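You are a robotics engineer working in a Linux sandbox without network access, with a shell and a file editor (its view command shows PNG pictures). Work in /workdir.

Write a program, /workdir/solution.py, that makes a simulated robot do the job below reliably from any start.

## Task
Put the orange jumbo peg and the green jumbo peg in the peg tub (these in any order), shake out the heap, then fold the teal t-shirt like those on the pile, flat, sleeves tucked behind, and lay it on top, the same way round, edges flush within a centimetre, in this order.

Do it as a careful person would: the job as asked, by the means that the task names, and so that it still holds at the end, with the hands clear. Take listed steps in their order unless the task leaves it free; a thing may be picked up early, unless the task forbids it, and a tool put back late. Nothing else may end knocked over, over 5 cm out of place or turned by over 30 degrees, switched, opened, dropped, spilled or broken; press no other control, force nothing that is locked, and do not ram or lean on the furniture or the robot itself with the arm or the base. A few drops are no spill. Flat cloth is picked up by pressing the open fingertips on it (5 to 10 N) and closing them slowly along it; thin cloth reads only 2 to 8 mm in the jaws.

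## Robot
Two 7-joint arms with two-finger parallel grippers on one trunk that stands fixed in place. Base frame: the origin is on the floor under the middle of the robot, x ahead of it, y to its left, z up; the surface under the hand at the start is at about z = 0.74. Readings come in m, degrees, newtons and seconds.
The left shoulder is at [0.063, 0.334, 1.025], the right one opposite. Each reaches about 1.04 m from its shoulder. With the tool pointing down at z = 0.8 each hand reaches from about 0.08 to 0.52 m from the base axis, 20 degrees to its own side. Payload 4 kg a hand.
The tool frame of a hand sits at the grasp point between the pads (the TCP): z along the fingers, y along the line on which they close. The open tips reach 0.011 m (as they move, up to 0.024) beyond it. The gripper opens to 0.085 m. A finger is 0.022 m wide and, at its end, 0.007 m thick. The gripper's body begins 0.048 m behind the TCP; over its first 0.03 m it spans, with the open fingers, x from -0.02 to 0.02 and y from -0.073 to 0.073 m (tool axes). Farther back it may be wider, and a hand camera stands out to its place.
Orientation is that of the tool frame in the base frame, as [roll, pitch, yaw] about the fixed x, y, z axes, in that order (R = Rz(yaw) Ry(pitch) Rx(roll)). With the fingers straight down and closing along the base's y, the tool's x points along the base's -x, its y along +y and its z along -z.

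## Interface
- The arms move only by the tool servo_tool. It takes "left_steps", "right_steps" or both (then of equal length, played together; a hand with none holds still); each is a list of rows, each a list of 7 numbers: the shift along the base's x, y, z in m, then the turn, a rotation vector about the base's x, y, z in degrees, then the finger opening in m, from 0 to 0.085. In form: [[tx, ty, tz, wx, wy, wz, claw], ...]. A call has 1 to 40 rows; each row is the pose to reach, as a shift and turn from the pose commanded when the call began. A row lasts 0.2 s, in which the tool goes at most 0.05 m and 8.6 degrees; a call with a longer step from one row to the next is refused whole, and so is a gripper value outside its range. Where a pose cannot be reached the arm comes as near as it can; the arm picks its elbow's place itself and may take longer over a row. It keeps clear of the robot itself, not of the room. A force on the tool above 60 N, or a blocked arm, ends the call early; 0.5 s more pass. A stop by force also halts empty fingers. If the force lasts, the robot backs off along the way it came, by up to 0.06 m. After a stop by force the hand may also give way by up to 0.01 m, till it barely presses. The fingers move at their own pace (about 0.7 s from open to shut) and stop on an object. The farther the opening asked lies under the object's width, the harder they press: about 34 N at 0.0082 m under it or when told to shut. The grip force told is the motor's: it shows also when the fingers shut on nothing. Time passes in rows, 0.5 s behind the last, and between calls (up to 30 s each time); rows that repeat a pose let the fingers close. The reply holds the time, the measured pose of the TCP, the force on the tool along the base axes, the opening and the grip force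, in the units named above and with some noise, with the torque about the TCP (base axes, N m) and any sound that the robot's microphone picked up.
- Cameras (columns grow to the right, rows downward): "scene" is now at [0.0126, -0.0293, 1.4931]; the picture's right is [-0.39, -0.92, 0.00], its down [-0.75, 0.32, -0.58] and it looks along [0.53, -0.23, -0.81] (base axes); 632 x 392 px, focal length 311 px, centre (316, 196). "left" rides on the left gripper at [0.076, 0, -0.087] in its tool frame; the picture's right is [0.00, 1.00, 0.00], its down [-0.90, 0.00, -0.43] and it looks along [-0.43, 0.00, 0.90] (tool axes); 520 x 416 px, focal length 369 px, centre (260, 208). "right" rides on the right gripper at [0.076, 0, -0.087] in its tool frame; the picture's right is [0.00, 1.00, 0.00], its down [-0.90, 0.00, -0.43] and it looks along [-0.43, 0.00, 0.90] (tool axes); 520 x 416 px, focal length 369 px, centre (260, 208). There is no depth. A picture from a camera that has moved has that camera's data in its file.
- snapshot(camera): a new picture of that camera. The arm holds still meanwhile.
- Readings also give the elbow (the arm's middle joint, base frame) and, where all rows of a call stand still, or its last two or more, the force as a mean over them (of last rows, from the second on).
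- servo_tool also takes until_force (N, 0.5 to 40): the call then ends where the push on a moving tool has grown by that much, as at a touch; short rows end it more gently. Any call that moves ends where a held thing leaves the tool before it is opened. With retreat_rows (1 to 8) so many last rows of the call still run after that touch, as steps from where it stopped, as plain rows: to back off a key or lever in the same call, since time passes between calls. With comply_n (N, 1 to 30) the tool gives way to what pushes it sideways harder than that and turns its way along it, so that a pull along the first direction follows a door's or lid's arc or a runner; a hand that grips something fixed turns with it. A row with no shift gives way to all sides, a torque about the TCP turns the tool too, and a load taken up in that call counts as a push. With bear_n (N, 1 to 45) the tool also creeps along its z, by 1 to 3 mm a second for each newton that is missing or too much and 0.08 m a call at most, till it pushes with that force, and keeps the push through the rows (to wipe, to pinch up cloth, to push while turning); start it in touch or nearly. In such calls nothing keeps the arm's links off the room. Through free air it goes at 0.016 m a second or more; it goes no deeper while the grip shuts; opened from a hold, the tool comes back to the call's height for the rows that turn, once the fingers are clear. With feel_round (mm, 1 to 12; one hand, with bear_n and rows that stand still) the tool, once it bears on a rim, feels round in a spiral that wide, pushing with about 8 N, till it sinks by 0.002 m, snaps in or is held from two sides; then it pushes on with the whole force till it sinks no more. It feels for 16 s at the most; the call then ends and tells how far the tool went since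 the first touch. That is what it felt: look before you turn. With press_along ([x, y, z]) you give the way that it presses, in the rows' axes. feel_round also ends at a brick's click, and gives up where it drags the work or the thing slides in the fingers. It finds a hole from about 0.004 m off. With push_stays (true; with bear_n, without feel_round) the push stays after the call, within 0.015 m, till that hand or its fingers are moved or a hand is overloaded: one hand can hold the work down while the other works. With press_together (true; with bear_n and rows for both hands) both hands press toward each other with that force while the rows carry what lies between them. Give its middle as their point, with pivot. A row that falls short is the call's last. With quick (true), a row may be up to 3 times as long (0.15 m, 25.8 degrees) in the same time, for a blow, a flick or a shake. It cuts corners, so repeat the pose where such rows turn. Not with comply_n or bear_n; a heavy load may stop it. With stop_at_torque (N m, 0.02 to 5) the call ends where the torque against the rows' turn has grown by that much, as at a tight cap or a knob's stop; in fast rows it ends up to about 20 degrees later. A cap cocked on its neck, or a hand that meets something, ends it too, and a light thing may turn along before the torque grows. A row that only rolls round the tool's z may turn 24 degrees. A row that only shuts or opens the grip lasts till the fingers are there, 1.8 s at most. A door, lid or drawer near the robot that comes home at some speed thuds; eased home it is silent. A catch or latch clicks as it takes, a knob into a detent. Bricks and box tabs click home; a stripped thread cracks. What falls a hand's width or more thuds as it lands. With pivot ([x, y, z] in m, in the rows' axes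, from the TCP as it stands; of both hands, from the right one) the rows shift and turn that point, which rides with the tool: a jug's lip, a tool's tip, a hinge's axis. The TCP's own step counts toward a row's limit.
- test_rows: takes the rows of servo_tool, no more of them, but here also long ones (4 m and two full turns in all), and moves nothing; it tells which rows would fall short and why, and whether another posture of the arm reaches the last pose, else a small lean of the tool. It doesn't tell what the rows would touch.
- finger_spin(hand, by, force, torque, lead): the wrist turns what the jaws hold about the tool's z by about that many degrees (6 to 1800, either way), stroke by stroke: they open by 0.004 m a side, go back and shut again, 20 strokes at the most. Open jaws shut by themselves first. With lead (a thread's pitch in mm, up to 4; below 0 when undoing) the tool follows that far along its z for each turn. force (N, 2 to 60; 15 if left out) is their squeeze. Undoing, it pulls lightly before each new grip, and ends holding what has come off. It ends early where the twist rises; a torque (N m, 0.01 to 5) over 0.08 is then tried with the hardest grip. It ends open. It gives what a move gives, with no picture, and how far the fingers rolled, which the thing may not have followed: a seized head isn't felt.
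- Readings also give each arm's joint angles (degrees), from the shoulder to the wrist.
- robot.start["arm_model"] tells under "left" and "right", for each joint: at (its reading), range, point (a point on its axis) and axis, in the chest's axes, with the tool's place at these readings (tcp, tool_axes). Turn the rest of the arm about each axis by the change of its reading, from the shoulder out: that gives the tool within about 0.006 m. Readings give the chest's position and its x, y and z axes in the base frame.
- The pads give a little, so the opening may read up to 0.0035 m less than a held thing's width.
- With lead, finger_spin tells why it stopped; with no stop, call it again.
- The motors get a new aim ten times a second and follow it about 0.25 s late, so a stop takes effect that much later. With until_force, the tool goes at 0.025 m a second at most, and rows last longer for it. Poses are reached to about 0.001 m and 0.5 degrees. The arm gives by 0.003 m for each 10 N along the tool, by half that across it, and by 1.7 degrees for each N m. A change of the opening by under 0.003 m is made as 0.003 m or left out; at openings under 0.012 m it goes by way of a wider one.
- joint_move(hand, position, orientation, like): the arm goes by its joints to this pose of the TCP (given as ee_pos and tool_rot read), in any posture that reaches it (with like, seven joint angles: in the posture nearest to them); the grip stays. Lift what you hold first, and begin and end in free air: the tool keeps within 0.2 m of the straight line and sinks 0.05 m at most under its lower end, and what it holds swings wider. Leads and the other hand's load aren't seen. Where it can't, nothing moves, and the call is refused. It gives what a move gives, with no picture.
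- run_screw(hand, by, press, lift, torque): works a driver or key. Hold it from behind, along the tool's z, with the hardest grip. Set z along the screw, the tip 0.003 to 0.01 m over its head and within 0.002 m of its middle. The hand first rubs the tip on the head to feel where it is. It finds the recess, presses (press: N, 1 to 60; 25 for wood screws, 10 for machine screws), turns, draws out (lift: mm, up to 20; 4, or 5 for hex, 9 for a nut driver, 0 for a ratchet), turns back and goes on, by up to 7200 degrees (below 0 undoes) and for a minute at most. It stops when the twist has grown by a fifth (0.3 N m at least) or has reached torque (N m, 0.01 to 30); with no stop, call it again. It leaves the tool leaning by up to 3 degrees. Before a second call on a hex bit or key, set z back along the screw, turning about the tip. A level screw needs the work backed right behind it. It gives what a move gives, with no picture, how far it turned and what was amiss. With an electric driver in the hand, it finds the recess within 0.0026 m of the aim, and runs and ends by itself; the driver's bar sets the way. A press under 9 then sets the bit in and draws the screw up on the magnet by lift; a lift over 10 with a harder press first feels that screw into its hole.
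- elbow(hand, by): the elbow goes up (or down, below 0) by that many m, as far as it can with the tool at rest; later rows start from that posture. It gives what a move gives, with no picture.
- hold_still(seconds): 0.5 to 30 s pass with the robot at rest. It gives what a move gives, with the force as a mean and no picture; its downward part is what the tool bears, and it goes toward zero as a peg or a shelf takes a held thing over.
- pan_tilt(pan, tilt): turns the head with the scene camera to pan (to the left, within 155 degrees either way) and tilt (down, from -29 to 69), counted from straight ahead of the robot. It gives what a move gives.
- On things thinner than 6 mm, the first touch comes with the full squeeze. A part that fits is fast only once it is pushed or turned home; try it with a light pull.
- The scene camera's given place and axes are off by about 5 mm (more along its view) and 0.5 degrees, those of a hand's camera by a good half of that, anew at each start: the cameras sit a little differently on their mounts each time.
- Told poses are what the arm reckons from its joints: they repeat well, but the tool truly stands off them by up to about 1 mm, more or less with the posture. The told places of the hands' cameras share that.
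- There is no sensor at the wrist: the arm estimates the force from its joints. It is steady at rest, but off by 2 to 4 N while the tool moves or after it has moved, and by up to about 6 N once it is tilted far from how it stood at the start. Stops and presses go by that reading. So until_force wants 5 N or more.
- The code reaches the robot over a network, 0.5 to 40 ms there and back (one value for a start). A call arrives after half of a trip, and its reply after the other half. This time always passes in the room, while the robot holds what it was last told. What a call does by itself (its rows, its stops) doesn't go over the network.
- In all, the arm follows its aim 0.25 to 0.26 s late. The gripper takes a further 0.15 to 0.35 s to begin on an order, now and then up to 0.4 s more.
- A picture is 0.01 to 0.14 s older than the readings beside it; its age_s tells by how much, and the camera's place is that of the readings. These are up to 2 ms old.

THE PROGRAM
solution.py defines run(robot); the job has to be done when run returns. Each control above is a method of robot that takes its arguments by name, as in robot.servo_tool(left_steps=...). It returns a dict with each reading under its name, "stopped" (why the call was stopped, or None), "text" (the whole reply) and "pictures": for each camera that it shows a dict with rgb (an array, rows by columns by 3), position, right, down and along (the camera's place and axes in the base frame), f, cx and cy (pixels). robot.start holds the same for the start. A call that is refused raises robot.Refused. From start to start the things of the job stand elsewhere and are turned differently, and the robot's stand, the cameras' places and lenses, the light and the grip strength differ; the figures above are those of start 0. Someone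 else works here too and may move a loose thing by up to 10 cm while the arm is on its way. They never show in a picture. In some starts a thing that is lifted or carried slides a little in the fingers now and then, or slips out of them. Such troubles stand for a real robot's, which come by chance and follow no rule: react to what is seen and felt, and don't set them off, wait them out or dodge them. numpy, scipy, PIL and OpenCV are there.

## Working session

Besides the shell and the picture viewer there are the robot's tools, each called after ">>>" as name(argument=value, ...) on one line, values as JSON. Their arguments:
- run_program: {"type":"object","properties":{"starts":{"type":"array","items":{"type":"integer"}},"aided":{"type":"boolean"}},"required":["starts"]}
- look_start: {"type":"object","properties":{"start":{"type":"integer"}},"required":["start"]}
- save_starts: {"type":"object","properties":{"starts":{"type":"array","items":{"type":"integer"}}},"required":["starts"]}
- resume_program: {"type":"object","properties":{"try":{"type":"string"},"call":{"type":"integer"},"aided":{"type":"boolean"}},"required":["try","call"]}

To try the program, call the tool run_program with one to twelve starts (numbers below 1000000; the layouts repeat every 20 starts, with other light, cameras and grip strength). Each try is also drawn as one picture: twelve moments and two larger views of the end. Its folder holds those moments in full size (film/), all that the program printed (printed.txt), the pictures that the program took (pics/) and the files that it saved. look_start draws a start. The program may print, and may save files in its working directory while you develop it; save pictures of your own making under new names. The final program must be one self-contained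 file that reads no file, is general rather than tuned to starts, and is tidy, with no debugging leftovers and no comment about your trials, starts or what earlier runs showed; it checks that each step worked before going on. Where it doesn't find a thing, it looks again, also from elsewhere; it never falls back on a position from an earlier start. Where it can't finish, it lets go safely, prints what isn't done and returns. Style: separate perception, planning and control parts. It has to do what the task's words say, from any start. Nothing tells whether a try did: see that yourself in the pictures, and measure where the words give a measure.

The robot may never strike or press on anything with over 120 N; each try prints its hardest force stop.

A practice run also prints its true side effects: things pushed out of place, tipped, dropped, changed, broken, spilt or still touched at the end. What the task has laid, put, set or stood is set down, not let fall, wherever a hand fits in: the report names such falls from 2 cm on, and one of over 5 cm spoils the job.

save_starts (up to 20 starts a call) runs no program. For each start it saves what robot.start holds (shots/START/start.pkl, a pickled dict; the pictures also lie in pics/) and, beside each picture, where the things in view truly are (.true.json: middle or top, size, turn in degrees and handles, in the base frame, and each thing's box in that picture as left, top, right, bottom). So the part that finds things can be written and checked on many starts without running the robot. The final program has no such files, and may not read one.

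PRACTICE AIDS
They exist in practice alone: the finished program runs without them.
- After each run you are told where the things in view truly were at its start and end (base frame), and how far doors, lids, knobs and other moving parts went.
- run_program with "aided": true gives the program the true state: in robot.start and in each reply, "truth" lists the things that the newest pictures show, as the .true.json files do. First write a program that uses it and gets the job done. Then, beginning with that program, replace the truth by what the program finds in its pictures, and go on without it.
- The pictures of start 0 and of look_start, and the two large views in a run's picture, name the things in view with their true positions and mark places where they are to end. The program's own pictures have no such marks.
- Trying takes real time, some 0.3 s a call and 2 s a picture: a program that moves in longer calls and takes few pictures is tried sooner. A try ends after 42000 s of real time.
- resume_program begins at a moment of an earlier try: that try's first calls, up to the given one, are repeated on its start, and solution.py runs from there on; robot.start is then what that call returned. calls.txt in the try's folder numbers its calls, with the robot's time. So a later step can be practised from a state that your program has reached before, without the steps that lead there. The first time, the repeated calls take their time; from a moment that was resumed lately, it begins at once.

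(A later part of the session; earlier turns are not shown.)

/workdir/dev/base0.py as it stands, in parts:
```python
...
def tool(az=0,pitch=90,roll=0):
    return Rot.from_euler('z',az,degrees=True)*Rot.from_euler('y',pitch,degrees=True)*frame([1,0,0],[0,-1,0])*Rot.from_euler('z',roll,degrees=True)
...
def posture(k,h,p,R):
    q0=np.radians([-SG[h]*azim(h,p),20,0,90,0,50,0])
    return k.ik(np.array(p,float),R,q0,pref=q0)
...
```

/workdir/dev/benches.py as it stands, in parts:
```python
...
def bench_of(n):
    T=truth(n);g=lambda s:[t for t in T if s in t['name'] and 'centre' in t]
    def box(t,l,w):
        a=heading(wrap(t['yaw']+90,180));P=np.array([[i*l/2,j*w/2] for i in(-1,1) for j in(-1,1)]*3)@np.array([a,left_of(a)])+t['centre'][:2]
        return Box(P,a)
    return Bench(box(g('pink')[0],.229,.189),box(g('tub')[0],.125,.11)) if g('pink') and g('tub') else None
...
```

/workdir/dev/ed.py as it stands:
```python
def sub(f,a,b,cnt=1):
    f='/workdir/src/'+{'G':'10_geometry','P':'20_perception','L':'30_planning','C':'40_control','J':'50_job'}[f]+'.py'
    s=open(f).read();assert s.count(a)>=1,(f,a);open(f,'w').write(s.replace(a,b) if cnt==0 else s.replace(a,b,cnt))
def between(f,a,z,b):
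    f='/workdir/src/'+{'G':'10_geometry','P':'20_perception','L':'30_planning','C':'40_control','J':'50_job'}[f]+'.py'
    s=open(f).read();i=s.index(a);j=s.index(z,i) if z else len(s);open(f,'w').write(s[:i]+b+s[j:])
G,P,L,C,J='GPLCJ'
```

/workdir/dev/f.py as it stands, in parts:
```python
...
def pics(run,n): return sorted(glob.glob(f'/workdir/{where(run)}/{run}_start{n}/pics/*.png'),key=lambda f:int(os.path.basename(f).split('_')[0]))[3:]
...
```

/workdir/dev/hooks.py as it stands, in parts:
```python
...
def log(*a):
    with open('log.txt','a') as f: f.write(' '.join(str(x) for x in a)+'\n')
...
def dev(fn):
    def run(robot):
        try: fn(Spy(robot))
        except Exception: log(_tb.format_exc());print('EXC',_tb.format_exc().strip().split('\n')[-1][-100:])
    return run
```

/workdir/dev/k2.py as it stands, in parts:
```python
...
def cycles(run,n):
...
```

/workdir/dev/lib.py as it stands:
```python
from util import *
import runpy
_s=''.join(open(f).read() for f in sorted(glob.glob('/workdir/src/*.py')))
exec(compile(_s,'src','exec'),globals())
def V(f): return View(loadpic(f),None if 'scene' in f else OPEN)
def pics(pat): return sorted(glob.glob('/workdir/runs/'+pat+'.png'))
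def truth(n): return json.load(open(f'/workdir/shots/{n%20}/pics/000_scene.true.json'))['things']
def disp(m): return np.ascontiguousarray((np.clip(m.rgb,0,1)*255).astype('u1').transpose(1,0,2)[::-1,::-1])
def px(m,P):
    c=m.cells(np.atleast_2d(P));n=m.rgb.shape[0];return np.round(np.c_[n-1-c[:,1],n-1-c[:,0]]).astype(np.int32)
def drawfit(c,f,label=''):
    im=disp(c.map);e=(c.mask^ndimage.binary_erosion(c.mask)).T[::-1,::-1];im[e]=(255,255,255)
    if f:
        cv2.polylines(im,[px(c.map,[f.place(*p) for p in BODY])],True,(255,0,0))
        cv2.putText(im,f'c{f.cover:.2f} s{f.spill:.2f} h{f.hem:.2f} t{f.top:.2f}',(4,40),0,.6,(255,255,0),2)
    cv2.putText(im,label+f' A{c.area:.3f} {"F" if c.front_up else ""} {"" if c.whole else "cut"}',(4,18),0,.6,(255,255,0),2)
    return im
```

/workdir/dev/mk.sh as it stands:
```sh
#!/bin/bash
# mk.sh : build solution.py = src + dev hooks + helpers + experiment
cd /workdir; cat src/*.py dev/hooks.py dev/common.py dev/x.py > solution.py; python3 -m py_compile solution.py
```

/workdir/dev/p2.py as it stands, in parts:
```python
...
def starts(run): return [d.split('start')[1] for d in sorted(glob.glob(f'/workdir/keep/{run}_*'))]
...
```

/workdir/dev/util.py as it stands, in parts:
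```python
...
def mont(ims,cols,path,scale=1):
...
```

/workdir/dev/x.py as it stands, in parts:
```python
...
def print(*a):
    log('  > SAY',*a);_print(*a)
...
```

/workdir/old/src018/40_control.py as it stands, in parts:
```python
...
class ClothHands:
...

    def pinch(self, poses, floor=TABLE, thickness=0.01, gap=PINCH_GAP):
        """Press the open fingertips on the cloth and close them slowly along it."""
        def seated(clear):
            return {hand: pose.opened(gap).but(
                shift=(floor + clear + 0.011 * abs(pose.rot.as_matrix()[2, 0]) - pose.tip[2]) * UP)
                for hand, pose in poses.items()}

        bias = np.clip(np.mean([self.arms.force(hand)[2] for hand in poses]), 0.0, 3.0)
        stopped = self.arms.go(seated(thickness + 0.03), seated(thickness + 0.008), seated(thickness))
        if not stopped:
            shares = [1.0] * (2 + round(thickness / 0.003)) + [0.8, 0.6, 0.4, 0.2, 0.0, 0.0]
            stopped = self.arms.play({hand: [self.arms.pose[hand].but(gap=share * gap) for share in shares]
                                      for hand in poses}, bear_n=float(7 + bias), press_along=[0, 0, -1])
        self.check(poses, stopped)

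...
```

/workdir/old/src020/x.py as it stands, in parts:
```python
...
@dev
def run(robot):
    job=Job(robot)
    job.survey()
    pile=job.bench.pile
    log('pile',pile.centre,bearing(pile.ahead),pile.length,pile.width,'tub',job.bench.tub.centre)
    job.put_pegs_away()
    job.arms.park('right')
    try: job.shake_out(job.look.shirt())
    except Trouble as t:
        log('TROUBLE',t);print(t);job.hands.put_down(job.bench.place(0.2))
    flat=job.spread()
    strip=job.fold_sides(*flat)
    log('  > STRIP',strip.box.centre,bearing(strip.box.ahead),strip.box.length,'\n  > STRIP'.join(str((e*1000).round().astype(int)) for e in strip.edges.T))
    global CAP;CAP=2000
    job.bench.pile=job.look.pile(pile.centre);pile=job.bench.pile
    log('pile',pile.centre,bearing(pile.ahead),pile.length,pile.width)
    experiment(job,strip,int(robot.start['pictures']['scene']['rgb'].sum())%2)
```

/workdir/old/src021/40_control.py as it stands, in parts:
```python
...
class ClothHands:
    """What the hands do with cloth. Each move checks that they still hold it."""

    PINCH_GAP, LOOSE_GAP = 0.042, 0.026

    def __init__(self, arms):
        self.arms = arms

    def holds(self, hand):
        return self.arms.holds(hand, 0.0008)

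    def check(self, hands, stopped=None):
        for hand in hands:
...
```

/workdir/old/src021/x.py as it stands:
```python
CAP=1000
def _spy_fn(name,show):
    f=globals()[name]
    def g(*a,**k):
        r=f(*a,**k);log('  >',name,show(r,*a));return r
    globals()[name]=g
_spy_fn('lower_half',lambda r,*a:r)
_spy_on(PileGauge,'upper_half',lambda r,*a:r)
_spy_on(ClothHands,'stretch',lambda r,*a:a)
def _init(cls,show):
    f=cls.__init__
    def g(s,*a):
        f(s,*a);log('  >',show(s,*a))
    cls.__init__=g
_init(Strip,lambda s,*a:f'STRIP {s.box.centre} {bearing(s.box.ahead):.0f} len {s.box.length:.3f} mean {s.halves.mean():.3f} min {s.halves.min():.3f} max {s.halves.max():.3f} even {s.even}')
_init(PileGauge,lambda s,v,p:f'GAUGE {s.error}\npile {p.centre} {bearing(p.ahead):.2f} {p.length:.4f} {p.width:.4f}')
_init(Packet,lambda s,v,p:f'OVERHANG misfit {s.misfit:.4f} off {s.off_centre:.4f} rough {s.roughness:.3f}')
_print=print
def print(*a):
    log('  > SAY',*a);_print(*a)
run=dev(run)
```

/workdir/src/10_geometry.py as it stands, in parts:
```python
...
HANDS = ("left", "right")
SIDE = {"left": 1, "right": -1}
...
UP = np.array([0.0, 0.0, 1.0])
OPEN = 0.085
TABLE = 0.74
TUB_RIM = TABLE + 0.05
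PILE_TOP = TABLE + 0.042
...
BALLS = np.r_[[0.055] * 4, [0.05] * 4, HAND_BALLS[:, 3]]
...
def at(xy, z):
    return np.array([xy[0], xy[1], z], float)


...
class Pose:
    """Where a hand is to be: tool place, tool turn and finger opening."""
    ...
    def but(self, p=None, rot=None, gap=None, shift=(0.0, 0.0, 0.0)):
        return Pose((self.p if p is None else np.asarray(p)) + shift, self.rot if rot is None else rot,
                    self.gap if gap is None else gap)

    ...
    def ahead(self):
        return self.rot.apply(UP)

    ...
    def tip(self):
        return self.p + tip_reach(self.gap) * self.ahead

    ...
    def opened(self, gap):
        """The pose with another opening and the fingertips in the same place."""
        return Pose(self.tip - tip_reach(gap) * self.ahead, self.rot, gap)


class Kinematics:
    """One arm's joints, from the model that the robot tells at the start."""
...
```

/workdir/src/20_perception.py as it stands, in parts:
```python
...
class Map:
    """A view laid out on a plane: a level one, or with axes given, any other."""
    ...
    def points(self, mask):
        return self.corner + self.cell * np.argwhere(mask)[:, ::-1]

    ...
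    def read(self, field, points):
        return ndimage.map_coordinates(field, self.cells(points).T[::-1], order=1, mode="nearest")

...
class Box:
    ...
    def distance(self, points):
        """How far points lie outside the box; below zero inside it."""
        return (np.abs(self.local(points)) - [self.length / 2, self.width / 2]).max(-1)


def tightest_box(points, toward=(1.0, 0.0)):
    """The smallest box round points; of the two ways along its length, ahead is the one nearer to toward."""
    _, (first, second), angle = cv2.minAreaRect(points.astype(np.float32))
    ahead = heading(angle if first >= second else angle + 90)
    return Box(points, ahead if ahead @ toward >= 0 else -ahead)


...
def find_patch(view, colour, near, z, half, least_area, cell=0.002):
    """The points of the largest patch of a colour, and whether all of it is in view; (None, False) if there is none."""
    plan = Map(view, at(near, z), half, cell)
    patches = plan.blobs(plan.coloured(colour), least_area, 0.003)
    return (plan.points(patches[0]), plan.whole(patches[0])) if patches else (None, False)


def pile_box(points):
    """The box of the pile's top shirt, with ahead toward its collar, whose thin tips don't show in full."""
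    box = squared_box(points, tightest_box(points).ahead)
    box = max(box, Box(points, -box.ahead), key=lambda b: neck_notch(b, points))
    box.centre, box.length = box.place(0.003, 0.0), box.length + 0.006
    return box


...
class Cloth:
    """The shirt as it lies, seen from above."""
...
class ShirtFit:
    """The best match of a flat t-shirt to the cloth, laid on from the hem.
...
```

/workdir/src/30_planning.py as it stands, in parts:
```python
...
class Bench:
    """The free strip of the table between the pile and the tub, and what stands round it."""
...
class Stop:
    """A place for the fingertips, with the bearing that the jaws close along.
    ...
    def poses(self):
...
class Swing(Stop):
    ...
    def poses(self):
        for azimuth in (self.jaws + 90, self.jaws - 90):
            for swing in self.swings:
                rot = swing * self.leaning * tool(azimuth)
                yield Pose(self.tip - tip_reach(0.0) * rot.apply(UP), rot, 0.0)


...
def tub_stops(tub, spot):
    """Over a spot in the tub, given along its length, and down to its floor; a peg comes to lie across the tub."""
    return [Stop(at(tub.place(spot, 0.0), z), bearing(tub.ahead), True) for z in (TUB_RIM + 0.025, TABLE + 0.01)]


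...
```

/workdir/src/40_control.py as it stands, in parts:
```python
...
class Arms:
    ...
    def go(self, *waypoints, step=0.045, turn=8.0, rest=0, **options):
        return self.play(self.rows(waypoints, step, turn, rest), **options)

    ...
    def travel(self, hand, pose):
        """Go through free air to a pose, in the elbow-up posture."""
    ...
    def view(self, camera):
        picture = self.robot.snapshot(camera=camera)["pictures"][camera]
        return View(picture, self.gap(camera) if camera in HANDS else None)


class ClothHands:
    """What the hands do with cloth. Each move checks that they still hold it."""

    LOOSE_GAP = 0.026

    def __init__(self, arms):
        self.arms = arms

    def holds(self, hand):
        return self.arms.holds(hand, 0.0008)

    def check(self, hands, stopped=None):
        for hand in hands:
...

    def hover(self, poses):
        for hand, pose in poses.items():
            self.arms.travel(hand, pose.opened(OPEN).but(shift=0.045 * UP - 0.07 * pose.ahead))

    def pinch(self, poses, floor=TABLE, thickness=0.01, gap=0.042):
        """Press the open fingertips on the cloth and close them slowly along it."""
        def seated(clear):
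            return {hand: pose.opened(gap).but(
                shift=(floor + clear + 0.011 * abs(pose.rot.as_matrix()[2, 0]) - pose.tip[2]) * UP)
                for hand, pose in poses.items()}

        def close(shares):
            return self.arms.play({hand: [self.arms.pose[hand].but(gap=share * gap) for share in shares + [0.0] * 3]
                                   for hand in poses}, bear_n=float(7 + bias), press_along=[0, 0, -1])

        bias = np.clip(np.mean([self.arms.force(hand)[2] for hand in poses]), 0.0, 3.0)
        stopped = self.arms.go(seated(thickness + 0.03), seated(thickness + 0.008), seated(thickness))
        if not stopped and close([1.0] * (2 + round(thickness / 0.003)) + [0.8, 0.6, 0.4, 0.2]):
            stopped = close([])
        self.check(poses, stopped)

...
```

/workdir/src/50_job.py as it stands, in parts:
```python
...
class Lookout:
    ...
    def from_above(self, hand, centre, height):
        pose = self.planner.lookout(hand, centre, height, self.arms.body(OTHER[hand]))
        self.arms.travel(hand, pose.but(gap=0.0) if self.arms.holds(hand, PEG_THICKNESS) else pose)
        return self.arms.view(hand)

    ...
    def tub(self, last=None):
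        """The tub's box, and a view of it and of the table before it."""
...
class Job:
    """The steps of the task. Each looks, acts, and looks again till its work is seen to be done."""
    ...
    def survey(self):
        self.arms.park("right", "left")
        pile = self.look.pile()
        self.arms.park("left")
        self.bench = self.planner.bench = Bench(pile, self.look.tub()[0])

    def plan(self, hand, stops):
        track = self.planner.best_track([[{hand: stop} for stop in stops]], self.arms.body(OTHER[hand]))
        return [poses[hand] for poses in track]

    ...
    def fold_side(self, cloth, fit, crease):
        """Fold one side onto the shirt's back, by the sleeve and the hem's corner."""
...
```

```bash
cd /workdir/dev; cat benches.py; python3 -c "
import json;print(json.load(open('/workdir/shots/9/pics/000_scene.true.json'))['things'][0])"; cat > k5.py <<'E'
from k2 import *
import k2
from benches import bench_of
start=pickle.load(open('/workdir/shots/19/start.pkl','rb'))
class R:
    Refused=KeyError
    def __init__(s): s.start=start
class Got(Exception): pass
out=[]
for run in ('023','024'):
  for n in starts(run):
    for c in cycles(run,n):
        job=Job(R());b=bench_of(int(n)%20);job.bench=job.planner.bench=Bench(b.pile,b.tub)
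        ft=ShirtFit(c['cl'][0]);out.append((n,'ok',job,ft,c['cl'][1]))
C=lambda f:(lambda v:Cloth(v,v.position[:2]+[.07,0]))(V(f))
for n,a,z in(('502','176','191'),('502','543','557'),('506','359','374'),('506','500','514')):
    job=Job(R());b=bench_of(int(n)%20);job.bench=job.planner.bench=Bench(b.pile,b.tub)
    d=f'/workdir/keep/024_start{n}/pics/';out.append((n,'FAIL',job,ShirtFit(C(d+a+'_right.png')),C(d+z+'_right.png')))
S=[]
for n,tag,job,ft,cl in out:
    if job.bench.middle>-.15: continue
    bt=job.planner.best_track
    def g(*a,**k):
        t=bt(*a,**k);raise Got(t)
    job.planner.best_track=g
    try: job.fold_side(cl,ft,-.103)
    except Got as e: t=e.args[0]
    K=job.planner.kinematics;H={h:p.opened(OPEN).but(shift=0.045 * UP - 0.07 * p.ahead) for h,p in t[0].items()}
    body=lambda h,p:K[h].body(K[h].posture(p.p,p.rot))
    park={h:Pose([0.36, 0.46 * SIDE[h], 1.1], tool(15 * SIDE[h], 75), OPEN) for h in HANDS}
    room=lambda a,b:(distance.cdist(a,b)-BALLS[:,None]-BALLS).min()
    def way(h,o):
        q0,q1=K[h].posture(park[h].p,park[h].rot),K[h].posture(H[h].p,H[h].rot)
        return min(room(K[h].body(q0+s*(q1-q0)),o) for s in np.linspace(0,1,20))
    Q={h:K[h].posture(H[h].p,H[h].rot) for h in HANDS}
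    print(n,tag,*[f"{h[0]} {H[h].p.round(2)} {H[h].ahead.round(2)} {None if Q[h] is None else np.degrees(Q[h]).round().astype(int)}" for h in HANDS],end=' ')
    if all(q is not None for q in Q.values()): print('end %.3f right-last %.3f left-last %.3f'%(room(body('left',H['left']),body('right',H['right'])),way('right',body('left',H['left'])),way('left',body('right',H['right']))))
    else: print(np.degrees(K['right'].posture(t[0]['right'].p,t[0]['right'].rot)).round())
    S.append((n,tag,[{h:(p.p.round(4).tolist(),p.rot.as_quat().round(5).tolist()) for h,p in x.items()} for x in t]))
pickle.dump(S,open('/tmp/S.pkl','wb'))
E
python3 k5.py
```

```text
from lib import *
import time
def bench_of(n):
    T=truth(n);g=lambda s:[t for t in T if s in t['name'] and 'centre' in t]
    def box(t,l,w):
        a=heading(wrap(t['yaw']+90,180));P=np.array([[i*l/2,j*w/2] for i in(-1,1) for j in(-1,1)]*3)@np.array([a,left_of(a)])+t['centre'][:2]
        return Box(P,a)
    return Bench(box(g('pink')[0],.229,.189),box(g('tub')[0],.125,.11)) if g('pink') and g('tub') else None
if __name__=='__main__':
  for n in range(20):
    b=bench_of(n)
    print(n,b and (round(b.near,3),round(b.middle,3),round(2*(b.pile.centre[1]-.095-b.middle),3),b.tub.centre-b.place(0)))
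{'name': 'jumbo peg', 'centre': [0.469, -0.33, 0.756], 'size': [0.077, 0.028, 0.017], 'yaw': -87.0, 'tilt': 0, 'foot_top_z': [0.748, 0.765], 'box': [362, 187, 385, 199]}Traceback (most recent call last):
  File "/workdir/dev/k5.py", line 13, in <module>
    job=Job(R());b=bench_of(int(n)%20);job.bench=job.planner.bench=Bench(b.pile,b.tub)
                                                                         ^^^^^^
AttributeError: 'NoneType' object has no attribute 'pile'
```

```bash
cd /workdir/dev; python3 - <<'E'
s=open('k5.py').read()
s=s.replace("from benches import bench_of\n","""def bench_run(run,n):
    fs=pics(run,n);v=V([f for f in fs if 'left' in f][0]);pile=pile_box(find_patch(v,'pink',v.position[:2],PILE_TOP-.021,.3,.015)[0])
    v=V([f for f in fs if 'right' in f][0]);return Bench(pile,tightest_box(find_patch(v,'purple',v.position[:2]+[.1,0],TUB_RIM,.3,.004)[0]))
""").replace("        job=Job(R());b=bench_of(int(n)%20)","        job=Job(R());b=bench_run(run,n)").replace("b=bench_of(int(n)%20)","b=bench_run('024',n)")
open('k5.py','w').write(s)
E
python3 k5.py
```

```text
252 ok l [ 0.44 -0.36  0.86] [ 0.49 -0.1  -0.87] [ 71  67   0  35  28  65 -69] r [ 0.71 -0.31  0.86] [ 0.42  0.03 -0.91] [ 1 41  0 88 -2 26  5] end -0.001 right-last -0.001 left-last -0.001
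254 ok l [ 0.49 -0.36  0.84] [ 0.75 -0.13 -0.64] [ 73  69   0  46  57  54 -94] r [ 0.81 -0.26  0.86] [ 0.42  0.04 -0.91] [ 5 53  0 63  0 39 -1] end 0.001 right-last 0.001 left-last 0.001
257 ok l [ 0.47 -0.36  0.86] [ 0.49 -0.12 -0.87] [ 68  68   0  32  27  64 -63] r [ 0.73 -0.3   0.86] [ 0.42  0.01 -0.91] [ 3 43  0 83  2 28 -3] end 0.018 right-last 0.018 left-last 0.001
259 ok l [ 0.43 -0.31  0.87] [ 0.26  0.02 -0.97] [ 66  68   0  26  14  82 -71] r [ 0.7  -0.25  0.86] [ 0.42  0.03 -0.91] [ 8 40  0 90  4 25 -8] end 0.021 right-last 0.021 left-last -0.048
262 ok l [ 0.43 -0.38  0.85] [ 0.63 -0.12 -0.77] [ 76  69   0  38  42  61 -81] r [ 0.75 -0.33  0.86] [ 0.42  0.03 -0.91] [-1 45  0 80 -4 30  7] end -0.017 right-last -0.017 left-last -0.017
502 ok l [ 0.44 -0.37  0.85] [ 0.63 -0.13 -0.77] [ 74  67   0  43  42  58 -82] r [ 0.74 -0.3   0.86] [ 0.42  0.03 -0.91] [ 2 44  0 82 -1 29  2] end -0.010 right-last -0.010 left-last -0.010
502 ok l [ 0.46 -0.36  0.85] [ 0.7  -0.1  -0.71] [ 75  69   0  42  49  59 -89] r [ 0.75 -0.3   0.86] [ 0.42  0.05 -0.91] [ 1 45  0 79 -4 31  8] end 0.001 right-last 0.001 left-last 0.001
506 ok l [ 0.42 -0.37  0.86] [ 0.57 -0.08 -0.82] [ 74  69   0  34  35  66 -78] r [ 0.7  -0.28  0.86] [ 0.42  0.05 -0.91] [ 4 40  0 89 -3 25  6] end -0.017 right-last -0.017 left-last -0.017
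506 ok l [ 0.45 -0.34  0.86] [ 0.42 -0.06 -0.91] [ 68  67   0  30  23  71 -65] r [ 0.71 -0.27  0.86] [ 0.42  0.05 -0.91] [ 5 41  0 88 -2 26  4] end 0.021 right-last 0.021 left-last -0.014
507 ok l [ 0.44 -0.31  0.87] [ 0.34  0.03 -0.94] [ 67  69   0  24  19  81 -75] r [ 0.7  -0.25  0.86] [ 0.42  0.04 -0.91] [ 8 40  0 90  2 25 -3] end 0.023 right-last 0.023 left-last -0.044
502 FAIL l [ 0.43 -0.37  0.85] [ 0.63 -0.1  -0.77] [ 75  68   0  38  42  62 -82] r [ 0.74 -0.3   0.86] [ 0.42  0.04 -0.91] [ 2 45  0 80 -3 30  7] end -0.014 right-last -0.014 left-last -0.014
502 FAIL l [ 0.43 -0.38  0.85] [ 0.63 -0.13 -0.77] [ 76  67   0  41  42  60 -82] r [ 0.76 -0.31  0.86] [ 0.42  0.03 -0.91] [ 1 46  0 77 -2 32  3] end -0.021 right-last -0.021 left-last -0.021
506 FAIL l [ 0.41 -0.37  0.86] [ 0.57 -0.09 -0.82] [ 76  67   0  37  36  65 -79] r [ 0.71 -0.28  0.86] [ 0.42  0.05 -0.91] [ 4 41  0 88 -3 26  5] end -0.024 right-last -0.024 left-last -0.024
506 FAIL l [ 0.41 -0.37  0.86] [ 0.57 -0.09 -0.82] [ 75  67   0  39  36  64 -79] r [ 0.7  -0.27  0.86] [ 0.42  0.04 -0.91] [ 5 40  0 91 -1 24  1] end -0.021 right-last -0.021 left-last -0.021
```

```bash
cd /workdir/dev; cat > k6.py <<'E'
from f import *
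import pickle
np.set_printoptions(precision=3,suppress=True,linewidth=200)
start=pickle.load(open('/workdir/shots/19/start.pkl','rb'));K={h:Kinematics(start,h) for h in HANDS}
body=lambda h,p:K[h].body(K[h].posture(p.p,p.rot))
for n,tag,T in pickle.load(open('/tmp/S.pkl','rb'))[4:]:
    T=[{h:Pose(p,Rotation.from_quat(q),0) for h,(p,q) in x.items()} for x in T]
    H={h:p.opened(OPEN).but(shift=0.045 * UP - 0.07 * p.ahead) for h,p in T[0].items()}
    H2={h:p.opened(OPEN).but(shift=0.07 * UP) for h,p in T[0].items()}
    r=[]
    for x in [H,H2]+T:
        a,b=body('left',x['left']),body('right',x['right']);d=distance.cdist(a,b)-BALLS[:,None]-BALLS;i,j=np.unravel_index(d.argmin(),d.shape);r.append(d.min())
        if x is H: s=(i,j,a[i],b[j])
    print(n,tag,np.array(r),s)
print(body('left',H['left']));print(body('right',H['right']))
E
python3 k6.py
```

```text
262 ok [-0.017 -0.003  0.023  0.046  0.041  0.054  0.039  0.04   0.042  0.065] (np.int64(7), np.int64(1), array([ 0.23 , -0.342,  1.089]), array([ 0.208, -0.337,  1.174]))
502 ok [-0.01   0.004  0.029  0.053  0.045  0.064  0.051  0.053  0.057  0.044] (np.int64(7), np.int64(1), array([ 0.245, -0.327,  1.089]), array([ 0.206, -0.329,  1.176]))
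502 ok [0.001 0.012 0.04  0.054 0.08  0.047 0.066 0.067 0.071 0.063] (np.int64(6), np.int64(1), array([ 0.221, -0.26 ,  1.094]), array([ 0.21 , -0.331,  1.173]))
506 ok [-0.017 -0.     0.022  0.054  0.049  0.057  0.038  0.041  0.045  0.056] (np.int64(6), np.int64(1), array([ 0.229, -0.268,  1.127]), array([ 0.196, -0.326,  1.185]))
506 ok [0.021 0.031 0.036 0.037 0.058 0.049 0.068 0.069 0.075 0.061] (np.int64(6), np.int64(1), array([ 0.293, -0.247,  1.155]), array([ 0.198, -0.324,  1.183]))
507 ok [0.023 0.032 0.037 0.041 0.046 0.059 0.076 0.076 0.081 0.071] (np.int64(6), np.int64(2), array([ 0.305, -0.248,  1.162]), array([ 0.262, -0.309,  1.266]))
502 FAIL [-0.014 -0.003  0.025  0.043  0.039  0.057  0.043  0.045  0.048  0.075] (np.int64(7), np.int64(1), array([ 0.237, -0.34 ,  1.089]), array([ 0.208, -0.331,  1.174]))
502 FAIL [-0.021 -0.008  0.02   0.038  0.044  0.064  0.051  0.054  0.058  0.046] (np.int64(7), np.int64(1), array([ 0.23 , -0.336,  1.089]), array([ 0.211, -0.332,  1.171]))
506 FAIL [-0.024 -0.01   0.015  0.047  0.07   0.041  0.071  0.041  0.045  0.061] (np.int64(7), np.int64(1), array([ 0.23 , -0.341,  1.11 ]), array([ 0.198, -0.327,  1.183]))
506 FAIL [-0.021 -0.007  0.018  0.05   0.066  0.047  0.056  0.061  0.065  0.051] (np.int64(6), np.int64(1), array([ 0.215, -0.264,  1.131]), array([ 0.194, -0.323,  1.187]))
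[[ 0.089  0.238  1.067]
 [ 0.114  0.145  1.109]
 [ 0.138  0.051  1.15 ]
 [ 0.162 -0.042  1.192]
 [ 0.18  -0.116  1.172]
 [ 0.197 -0.19   1.151]
 [ 0.215 -0.264  1.131]
 [ 0.232 -0.338  1.11 ]
 [ 0.266 -0.343  1.061]
 [ 0.3   -0.349  1.012]
 [ 0.334 -0.354  0.963]
 [ 0.363 -0.389  0.914]
 [ 0.372 -0.33   0.914]
 [ 0.396 -0.364  0.873]
 [ 0.402 -0.395  0.978]
 [ 0.412 -0.336  0.978]
 [ 0.296 -0.348  0.912]]
[[ 0.127 -0.329  1.106]
 [ 0.194 -0.323  1.187]
 [ 0.261 -0.317  1.268]
 [ 0.328 -0.311  1.349]
 [ 0.387 -0.305  1.298]
 [ 0.446 -0.298  1.246]
 [ 0.506 -0.291  1.195]
 [ 0.565 -0.284  1.144]
 [ 0.59  -0.281  1.09 ]
 [ 0.615 -0.278  1.036]
 [ 0.64  -0.276  0.981]
 [ 0.669 -0.303  0.927]
 [ 0.663 -0.243  0.927]
 [ 0.687 -0.271  0.882]
 [ 0.719 -0.298  0.984]
 [ 0.713 -0.238  0.984]
 [ 0.595 -0.281  0.938]]
```

```bash
cd /workdir; cat > /tmp/e.py <<'E'
import sys;sys.path.insert(0,'/workdir/dev')
from ed import *
sub(C,'''    def hover(self, poses):
        for hand, pose in poses.items():
            self.arms.travel(hand, pose.opened(OPEN).but(shift=0.045 * UP - 0.07 * pose.ahead))
''','''    def hover(self, poses):
        """Go over the pinch points. A hand that reaches across under the other arm moves on, to leave that arm room."""
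        for hand, pose in poses.items():
            self.arms.travel(hand, pose.opened(OPEN).but(shift=0.045 * UP - 0.07 * pose.ahead))
            if SIDE[hand] * pose.tip[1] < -0.3 and len(poses) == 2:
                self.arms.go({hand: pose.opened(self.PINCH_GAP).but(shift=at(0.04 * pose.ahead, 0.055))})
''')
sub(C,'    LOOSE_GAP = 0.026\n','    PINCH_GAP, LOOSE_GAP = 0.042, 0.026\n')
sub(C,'thickness=0.01, gap=0.042):','thickness=0.01, gap=PINCH_GAP):')
E
python3 /tmp/e.py; cd dev; sed -i 's/H2={h:p.opened(OPEN).but(shift=0.07 \* UP) for h,p in T\[0\].items()}/H2={"right":H["right"],"left":T[0]["left"].opened(.042).but(shift=at(.04*T[0]["left"].ahead,.055))};H3={h:p.opened(.042).but(shift=.047*UP) for h,p in T[0].items()}/; s/\[H,H2\]+T/[H,H2,H3]+T/' k6.py; python3 k6.py | head -10 | cut -c1-90
python3 - <<'E'
import pickle
S=[(n,T[:2]) for n,tag,T in pickle.load(open('/tmp/S.pkl','rb')) if tag=='FAIL']
open('/workdir/dev/x.py','w').write('CAP=5000\nS='+repr(S)+'''
def run(robot):
    job=Job(robot);A=job.arms;job.survey();tub=job.bench.tub
    pegs=[t for t in robot.truth if 'jumbo' in t['name']]
    log('PEGS',pegs)
    o=min(pegs,key=lambda t:np.linalg.norm(np.array(t['centre'][:2])-tub.centre));c=np.array(o['centre'][:2])
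    for offset in ((-0.25, 0.0), (-0.1, 0.25), (0.1, 0.0), (-0.1, -0.15)):
        job.look.from_above("right", tub.centre + offset, 0.4)
    job.look.from_above("right", c, 0.28)
    over = Stop(at(c, TABLE + 0.011), o['yaw'] + 90, True)
    grasp = job.plan('right', [over] + tub_stops(tub, -.021))[0]
    A.travel('right', grasp.but(shift=0.12 * UP, gap=OPEN));A.view('right')
    A.park('right')
    if tub.centre[1]<-.48:
      for n,T in S:
        if (n=='502')!=(tub.centre[0]>.62): continue
        T=[{h:Pose(p,Rotation.from_quat(q),0) for h,(p,q) in x.items()} for x in T]
        try:
            job.hands.hover(T[0])
            print(n,A.go(*[{h:p.opened(.042).but(shift=u*UP) for h,p in T[0].items()} for u in(.047,.025,.012)]),A.go(T[1]))
        except Trouble as t: print(n,t)
        A.park(*HANDS)
run=dev(run)
''')
E
bash mk.sh
```

```text
262 ok [-0.017  0.031  0.004  0.023  0.046  0.041  0.054  0.039  0.04   0.042  0.065] (np.
502 ok [-0.01   0.039  0.009  0.029  0.053  0.045  0.064  0.051  0.053  0.057  0.044] (np.
502 ok [0.001 0.048 0.018 0.04  0.054 0.08  0.047 0.066 0.067 0.071 0.063] (np.int64(6), n
506 ok [-0.017  0.037  0.004  0.022  0.054  0.049  0.057  0.038  0.041  0.045  0.056] (np.
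506 ok [0.021 0.051 0.03  0.036 0.037 0.058 0.049 0.068 0.069 0.075 0.061] (np.int64(6), n
507 ok [0.023 0.049 0.034 0.037 0.041 0.046 0.059 0.076 0.076 0.081 0.071] (np.int64(6), n
502 FAIL [-0.014  0.033  0.003  0.025  0.043  0.039  0.057  0.043  0.045  0.048  0.075] (n
502 FAIL [-0.021  0.024 -0.002  0.02   0.038  0.044  0.064  0.051  0.054  0.058  0.046] (n
506 FAIL [-0.024  0.023 -0.005  0.015  0.047  0.07   0.041  0.071  0.041  0.045  0.061] (n
506 FAIL [-0.021  0.027 -0.002  0.018  0.05   0.066  0.047  0.056  0.061  0.065  0.051] (n
```

>>> run_program(starts=[509,508,209,289,309,288,502,506], aided=true)

```text
start 509: the program ran to its end; ended at 50 s after 23 calls; force stops 0; side effects: none; picture: runs/025_start509/film.png
truly, at the start (base frame, m): jumbo peg middle [0.469, -0.33, 0.756], turned -87.0 degrees; peg tub top [0.571, -0.334, 0.752], turned -92.0 degrees; jumbo peg middle [0.411, -0.328, 0.756], turned -98.0 degrees; teal t-shirt middle [0.519, -0.003, 0.772], its own corners (two of the hem, then the upper outer ends) [[0.515, 0.076, 0.741], [0.524, 0.004, 0.741], [0.421, -0.052, 0.741], [0.596, 0.052, 0.741]], the middle of its top edge [0.497, -0.087, 0.745], 21% lying open; small wooden board middle [0.511, -0.332, 0.744], turned -92.0 degrees; peg tub middle [0.571, -0.334, 0.77], turned -92.0 degrees; folded pink t-shirt middle [0.402, 0.247, 0.771], turned -89.0 degrees; folded yellow t-shirt middle [0.41, 0.249, 0.75], turned -90.0 degrees
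truly, at the end (base frame, m): jumbo peg middle [0.469, -0.33, 0.756], turned -87.0 degrees; peg tub top [0.571, -0.334, 0.752], turned -92.0 degrees; jumbo peg middle [0.411, -0.328, 0.756], turned -98.0 degrees; teal t-shirt middle [0.519, -0.003, 0.772], its own corners (two of the hem, then the upper outer ends) [[0.515, 0.076, 0.741], [0.524, 0.004, 0.741], [0.421, -0.052, 0.741], [0.596, 0.052, 0.741]], the middle of its top edge [0.497, -0.087, 0.745], 21% lying open; folded pink t-shirt middle [0.402, 0.247, 0.771], turned -89.0 degrees; small wooden board middle [0.511, -0.332, 0.744], turned -92.0 degrees; folded yellow t-shirt middle [0.41, 0.249, 0.75], turned -90.0 degrees; peg tub middle [0.571, -0.334, 0.77], turned -92.0 degrees

start 508: the program ran to its end; ended at 46 s after 23 calls; force stops 0; side effects: none; picture: runs/025_start508/film.png
truly, at the start (base frame, m): jumbo peg middle [0.47, -0.33, 0.756], turned -65.0 degrees; peg tub top [0.565, -0.294, 0.752], turned -70.0 degrees; jumbo peg middle [0.415, -0.35, 0.756], turned -76.0 degrees; teal t-shirt middle [0.523, 0.001, 0.775], its own corners (two of the hem, then the upper outer ends) [[0.567, -0.007, 0.741], [0.517, -0.026, 0.742], [0.407, -0.009, 0.741], [0.563, 0.058, 0.741]], the middle of its top edge [0.494, 0.001, 0.796], 18% lying open; peg tub middle [0.565, -0.294, 0.77], turned -70.0 degrees; small wooden board middle [0.509, -0.315, 0.744], turned -70.0 degrees; folded pink t-shirt middle [0.397, 0.282, 0.771], turned -89.0 degrees; folded yellow t-shirt middle [0.405, 0.284, 0.75], turned -91.0 degrees
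truly, at the end (base frame, m): jumbo peg middle [0.47, -0.33, 0.756], turned -65.0 degrees; peg tub top [0.565, -0.294, 0.752], turned -70.0 degrees; jumbo peg middle [0.415, -0.35, 0.756], turned -76.0 degrees; teal t-shirt middle [0.523, 0.001, 0.775], its own corners (two of the hem, then the upper outer ends) [[0.567, -0.007, 0.741], [0.517, -0.026, 0.742], [0.407, -0.009, 0.741], [0.563, 0.058, 0.741]], the middle of its top edge [0.494, 0.001, 0.796], 18% lying open; folded pink t-shirt middle [0.397, 0.282, 0.771], turned -89.0 degrees; folded yellow t-shirt middle [0.405, 0.284, 0.75], turned -91.0 degrees; small wooden board middle [0.509, -0.315, 0.744], turned -70.0 degrees; peg tub middle [0.565, -0.294, 0.77], turned -70.0 degrees

start 209: the program ran to its end; ended at 50 s after 23 calls; force stops 0; side effects: none; picture: runs/025_start209/film.png
truly, at the start (base frame, m): jumbo peg middle [0.469, -0.33, 0.756], turned -87.0 degrees; peg tub top [0.571, -0.334, 0.752], turned -92.0 degrees; jumbo peg middle [0.411, -0.329, 0.756], turned -98.0 degrees; teal t-shirt middle [0.519, -0.003, 0.772], its own corners (two of the hem, then the upper outer ends) [[0.515, 0.076, 0.741], [0.524, 0.004, 0.741], [0.421, -0.052, 0.741], [0.596, 0.052, 0.741]], the middle of its top edge [0.497, -0.087, 0.745], 21% lying open; folded pink t-shirt middle [0.402, 0.247, 0.771], turned -89.0 degrees; folded yellow t-shirt middle [0.41, 0.249, 0.75], turned -90.0 degrees; small wooden board middle [0.511, -0.332, 0.744], turned -92.0 degrees; peg tub middle [0.571, -0.334, 0.77], turned -92.0 degrees
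truly, at the end (base frame, m): jumbo peg middle [0.469, -0.33, 0.756], turned -87.0 degrees; peg tub top [0.571, -0.334, 0.752], turned -92.0 degrees; jumbo peg middle [0.411, -0.329, 0.756], turned -98.0 degrees; teal t-shirt middle [0.519, -0.003, 0.772], its own corners (two of the hem, then the upper outer ends) [[0.515, 0.076, 0.741], [0.524, 0.004, 0.741], [0.421, -0.052, 0.741], [0.596, 0.052, 0.741]], the middle of its top edge [0.497, -0.087, 0.745], 21% lying open; folded pink t-shirt middle [0.402, 0.247, 0.771], turned -89.0 degrees; small wooden board middle [0.511, -0.332, 0.744], turned -92.0 degrees; folded yellow t-shirt middle [0.41, 0.249, 0.75], turned -90.0 degrees; peg tub middle [0.571, -0.334, 0.77], turned -92.0 degrees

start 289: the program ran to its end; ended at 51 s after 23 calls; force stops 0; side effects: none; picture: runs/025_start289/film.png
truly, at the start (base frame, m): jumbo peg middle [0.469, -0.33, 0.756], turned -87.0 degrees; peg tub top [0.571, -0.334, 0.752], turned -92.0 degrees; jumbo peg middle [0.411, -0.329, 0.756], turned -98.0 degrees; teal t-shirt middle [0.519, -0.003, 0.772], its own corners (two of the hem, then the upper outer ends) [[0.515, 0.076, 0.741], [0.524, 0.004, 0.741], [0.421, -0.052, 0.741], [0.596, 0.052, 0.741]], the middle of its top edge [0.497, -0.087, 0.745], 21% lying open; peg tub middle [0.571, -0.334, 0.77], turned -92.0 degrees; small wooden board middle [0.511, -0.332, 0.744], turned -92.0 degrees; folded pink t-shirt middle [0.402, 0.247, 0.771], turned -89.0 degrees; folded yellow t-shirt middle [0.41, 0.249, 0.75], turned -90.0 degrees
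truly, at the end (base frame, m): jumbo peg middle [0.469, -0.33, 0.756], turned -87.0 degrees; peg tub top [0.571, -0.334, 0.752], turned -92.0 degrees; jumbo peg middle [0.411, -0.329, 0.756], turned -98.0 degrees; teal t-shirt middle [0.519, -0.003, 0.772], its own corners (two of the hem, then the upper outer ends) [[0.515, 0.076, 0.741], [0.524, 0.004, 0.741], [0.421, -0.052, 0.741], [0.596, 0.052, 0.741]], the middle of its top edge [0.497, -0.087, 0.745], 21% lying open; folded pink t-shirt middle [0.402, 0.247, 0.771], turned -89.0 degrees; small wooden board middle [0.511, -0.332, 0.744], turned -92.0 degrees; folded yellow t-shirt middle [0.41, 0.249, 0.75], turned -90.0 degrees; peg tub middle [0.571, -0.334, 0.77], turned -92.0 degrees

start 309: the program ran to its end; ended at 50 s after 23 calls; force stops 0; side effects: none; picture: runs/025_start309/film.png
truly, at the start (base frame, m): jumbo peg middle [0.469, -0.33, 0.756], turned -87.0 degrees; peg tub top [0.571, -0.334, 0.752], turned -92.0 degrees; jumbo peg middle [0.411, -0.328, 0.756], turned -98.0 degrees; teal t-shirt middle [0.519, -0.003, 0.772], its own corners (two of the hem, then the upper outer ends) [[0.515, 0.076, 0.741], [0.524, 0.004, 0.741], [0.421, -0.052, 0.741], [0.596, 0.052, 0.741]], the middle of its top edge [0.497, -0.087, 0.745], 21% lying open; folded pink t-shirt middle [0.402, 0.247, 0.771], turned -89.0 degrees; folded yellow t-shirt middle [0.41, 0.249, 0.75], turned -90.0 degrees; small wooden board middle [0.511, -0.332, 0.744], turned -92.0 degrees; peg tub middle [0.571, -0.334, 0.77], turned -92.0 degrees
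truly, at the end (base frame, m): jumbo peg middle [0.469, -0.33, 0.756], turned -87.0 degrees; peg tub top [0.571, -0.334, 0.752], turned -92.0 degrees; jumbo peg middle [0.411, -0.328, 0.756], turned -98.0 degrees; teal t-shirt middle [0.519, -0.003, 0.772], its own corners (two of the hem, then the upper outer ends) [[0.515, 0.076, 0.741], [0.524, 0.004, 0.741], [0.421, -0.052, 0.741], [0.596, 0.052, 0.741]], the middle of its top edge [0.497, -0.087, 0.745], 21% lying open; folded pink t-shirt middle [0.402, 0.247, 0.771], turned -89.0 degrees; small wooden board middle [0.511, -0.332, 0.744], turned -92.0 degrees; folded yellow t-shirt middle [0.41, 0.249, 0.75], turned -90.0 degrees; peg tub middle [0.571, -0.334, 0.77], turned -92.0 degrees

start 288: the program ran to its end; ended at 47 s after 23 calls; force stops 0; side effects: none; picture: runs/025_start288/film.png
truly, at the start (base frame, m): jumbo peg middle [0.47, -0.33, 0.756], turned -65.0 degrees; peg tub top [0.565, -0.294, 0.752], turned -70.0 degrees; jumbo peg middle [0.415, -0.35, 0.756], turned -76.0 degrees; teal t-shirt middle [0.523, 0.001, 0.775], its own corners (two of the hem, then the upper outer ends) [[0.567, -0.007, 0.741], [0.517, -0.026, 0.742], [0.407, -0.009, 0.741], [0.563, 0.058, 0.741]], the middle of its top edge [0.494, 0.001, 0.796], 18% lying open; small wooden board middle [0.509, -0.315, 0.744], turned -70.0 degrees; peg tub middle [0.565, -0.294, 0.77], turned -70.0 degrees; folded pink t-shirt middle [0.397, 0.282, 0.771], turned -89.0 degrees; folded yellow t-shirt middle [0.405, 0.284, 0.75], turned -91.0 degrees
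truly, at the end (base frame, m): jumbo peg middle [0.47, -0.33, 0.756], turned -65.0 degrees; peg tub top [0.565, -0.294, 0.752], turned -70.0 degrees; jumbo peg middle [0.415, -0.35, 0.756], turned -76.0 degrees; teal t-shirt middle [0.523, 0.001, 0.775], its own corners (two of the hem, then the upper outer ends) [[0.567, -0.007, 0.741], [0.517, -0.026, 0.742], [0.407, -0.009, 0.741], [0.563, 0.058, 0.741]], the middle of its top edge [0.494, 0.001, 0.796], 18% lying open; folded pink t-shirt middle [0.397, 0.282, 0.771], turned -89.0 degrees; folded yellow t-shirt middle [0.405, 0.284, 0.75], turned -91.0 degrees; small wooden board middle [0.509, -0.315, 0.744], turned -70.0 degrees; peg tub middle [0.565, -0.294, 0.77], turned -70.0 degrees

start 502: the program ran to its end; ended at 101 s after 41 calls; force stops 0; side effects: none; picture: runs/025_start502/film.png
truly, at the start (base frame, m): jumbo peg middle [0.582, -0.473, 0.756], turned -100.0 degrees; peg tub top [0.68, -0.5, 0.752], turned -105.0 degrees; jumbo peg middle [0.526, -0.458, 0.756], turned -111.0 degrees; teal t-shirt middle [0.623, -0.149, 0.775], its own corners (two of the hem, then the upper outer ends) [[0.667, -0.157, 0.741], [0.617, -0.176, 0.742], [0.508, -0.159, 0.741], [0.663, -0.092, 0.741]], the middle of its top edge [0.594, -0.149, 0.796], 18% lying open; folded pink t-shirt middle [0.491, 0.112, 0.771], turned -88.0 degrees; folded yellow t-shirt middle [0.5, 0.115, 0.75], turned -89.0 degrees; small wooden board middle [0.622, -0.484, 0.744], turned -105.0 degrees; peg tub middle [0.68, -0.5, 0.77], turned -105.0 degrees
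truly, at the end (base frame, m): jumbo peg middle [0.582, -0.473, 0.756], turned -100.0 degrees; peg tub top [0.68, -0.5, 0.752], turned -105.0 degrees; jumbo peg middle [0.526, -0.458, 0.756], turned -111.0 degrees; teal t-shirt middle [0.623, -0.149, 0.775], its own corners (two of the hem, then the upper outer ends) [[0.667, -0.157, 0.741], [0.617, -0.176, 0.742], [0.508, -0.159, 0.741], [0.663, -0.092, 0.741]], the middle of its top edge [0.594, -0.149, 0.796], 18% lying open; small wooden board middle [0.622, -0.484, 0.744], turned -105.0 degrees
502 None None
502 None None

start 506: the program ran to its end; ended at 102 s after 41 calls; force stops 0; side effects: none; picture: runs/025_start506/film.png
truly, at the start (base frame, m): jumbo peg middle [0.463, -0.515, 0.756], turned -88.0 degrees; peg tub top [0.565, -0.521, 0.752], turned -93.0 degrees; jumbo peg middle [0.405, -0.512, 0.756], turned -99.0 degrees; teal t-shirt middle [0.497, -0.15, 0.775], its own corners (two of the hem, then the upper outer ends) [[0.453, -0.143, 0.741], [0.503, -0.123, 0.742], [0.613, -0.14, 0.741], [0.457, -0.208, 0.741]], the middle of its top edge [0.527, -0.15, 0.796], 18% lying open; folded pink t-shirt middle [0.397, 0.132, 0.771], turned -89.0 degrees; folded yellow t-shirt middle [0.405, 0.134, 0.75], turned -91.0 degrees; small wooden board middle [0.505, -0.518, 0.744], turned -93.0 degrees; peg tub middle [0.565, -0.521, 0.77], turned -93.0 degrees
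truly, at the end (base frame, m): jumbo peg middle [0.463, -0.515, 0.756], turned -88.0 degrees; peg tub top [0.565, -0.521, 0.752], turned -93.0 degrees; jumbo peg middle [0.405, -0.512, 0.756], turned -99.0 degrees; teal t-shirt middle [0.497, -0.15, 0.775], its own corners (two of the hem, then the upper outer ends) [[0.453, -0.143, 0.741], [0.503, -0.123, 0.742], [0.613, -0.14, 0.741], [0.457, -0.208, 0.741]], the middle of its top edge [0.527, -0.15, 0.796], 18% lying open; small wooden board middle [0.505, -0.518, 0.744], turned -93.0 degrees; peg tub middle [0.565, -0.521, 0.77], turned -93.0 degrees; leaflet middle [0.743, 0.682, 1.193], turned -90.0 degrees
506 None None
506 None None
```

```bash
cd /workdir; cp -r runs/025_* keep/; grep -c REFUSED runs/025_*/log.txt; grep -h "reach" runs/025_start50[26]/log.txt | cut -c1-250; cd dev; cat > k.py <<'E'
from f import *
ims=[]
for n in ('509','508','209','289','309','288'):
    fs=[f for f in pics('025',n) if 'right' in f]
    for f in fs:
        m=Map(V(f),at([.455,-.33],TABLE+.023),.075,.0007);ims.append(disp(m))
mont(ims,7,'/workdir/view/a.png',1)
E
python3 k.py
```

```text
runs/025_start209/log.txt:0
runs/025_start288/log.txt:0
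runs/025_start289/log.txt:0
runs/025_start309/log.txt:0
runs/025_start502/log.txt:0
runs/025_start506/log.txt:0
runs/025_start508/log.txt:0
runs/025_start509/log.txt:0
```

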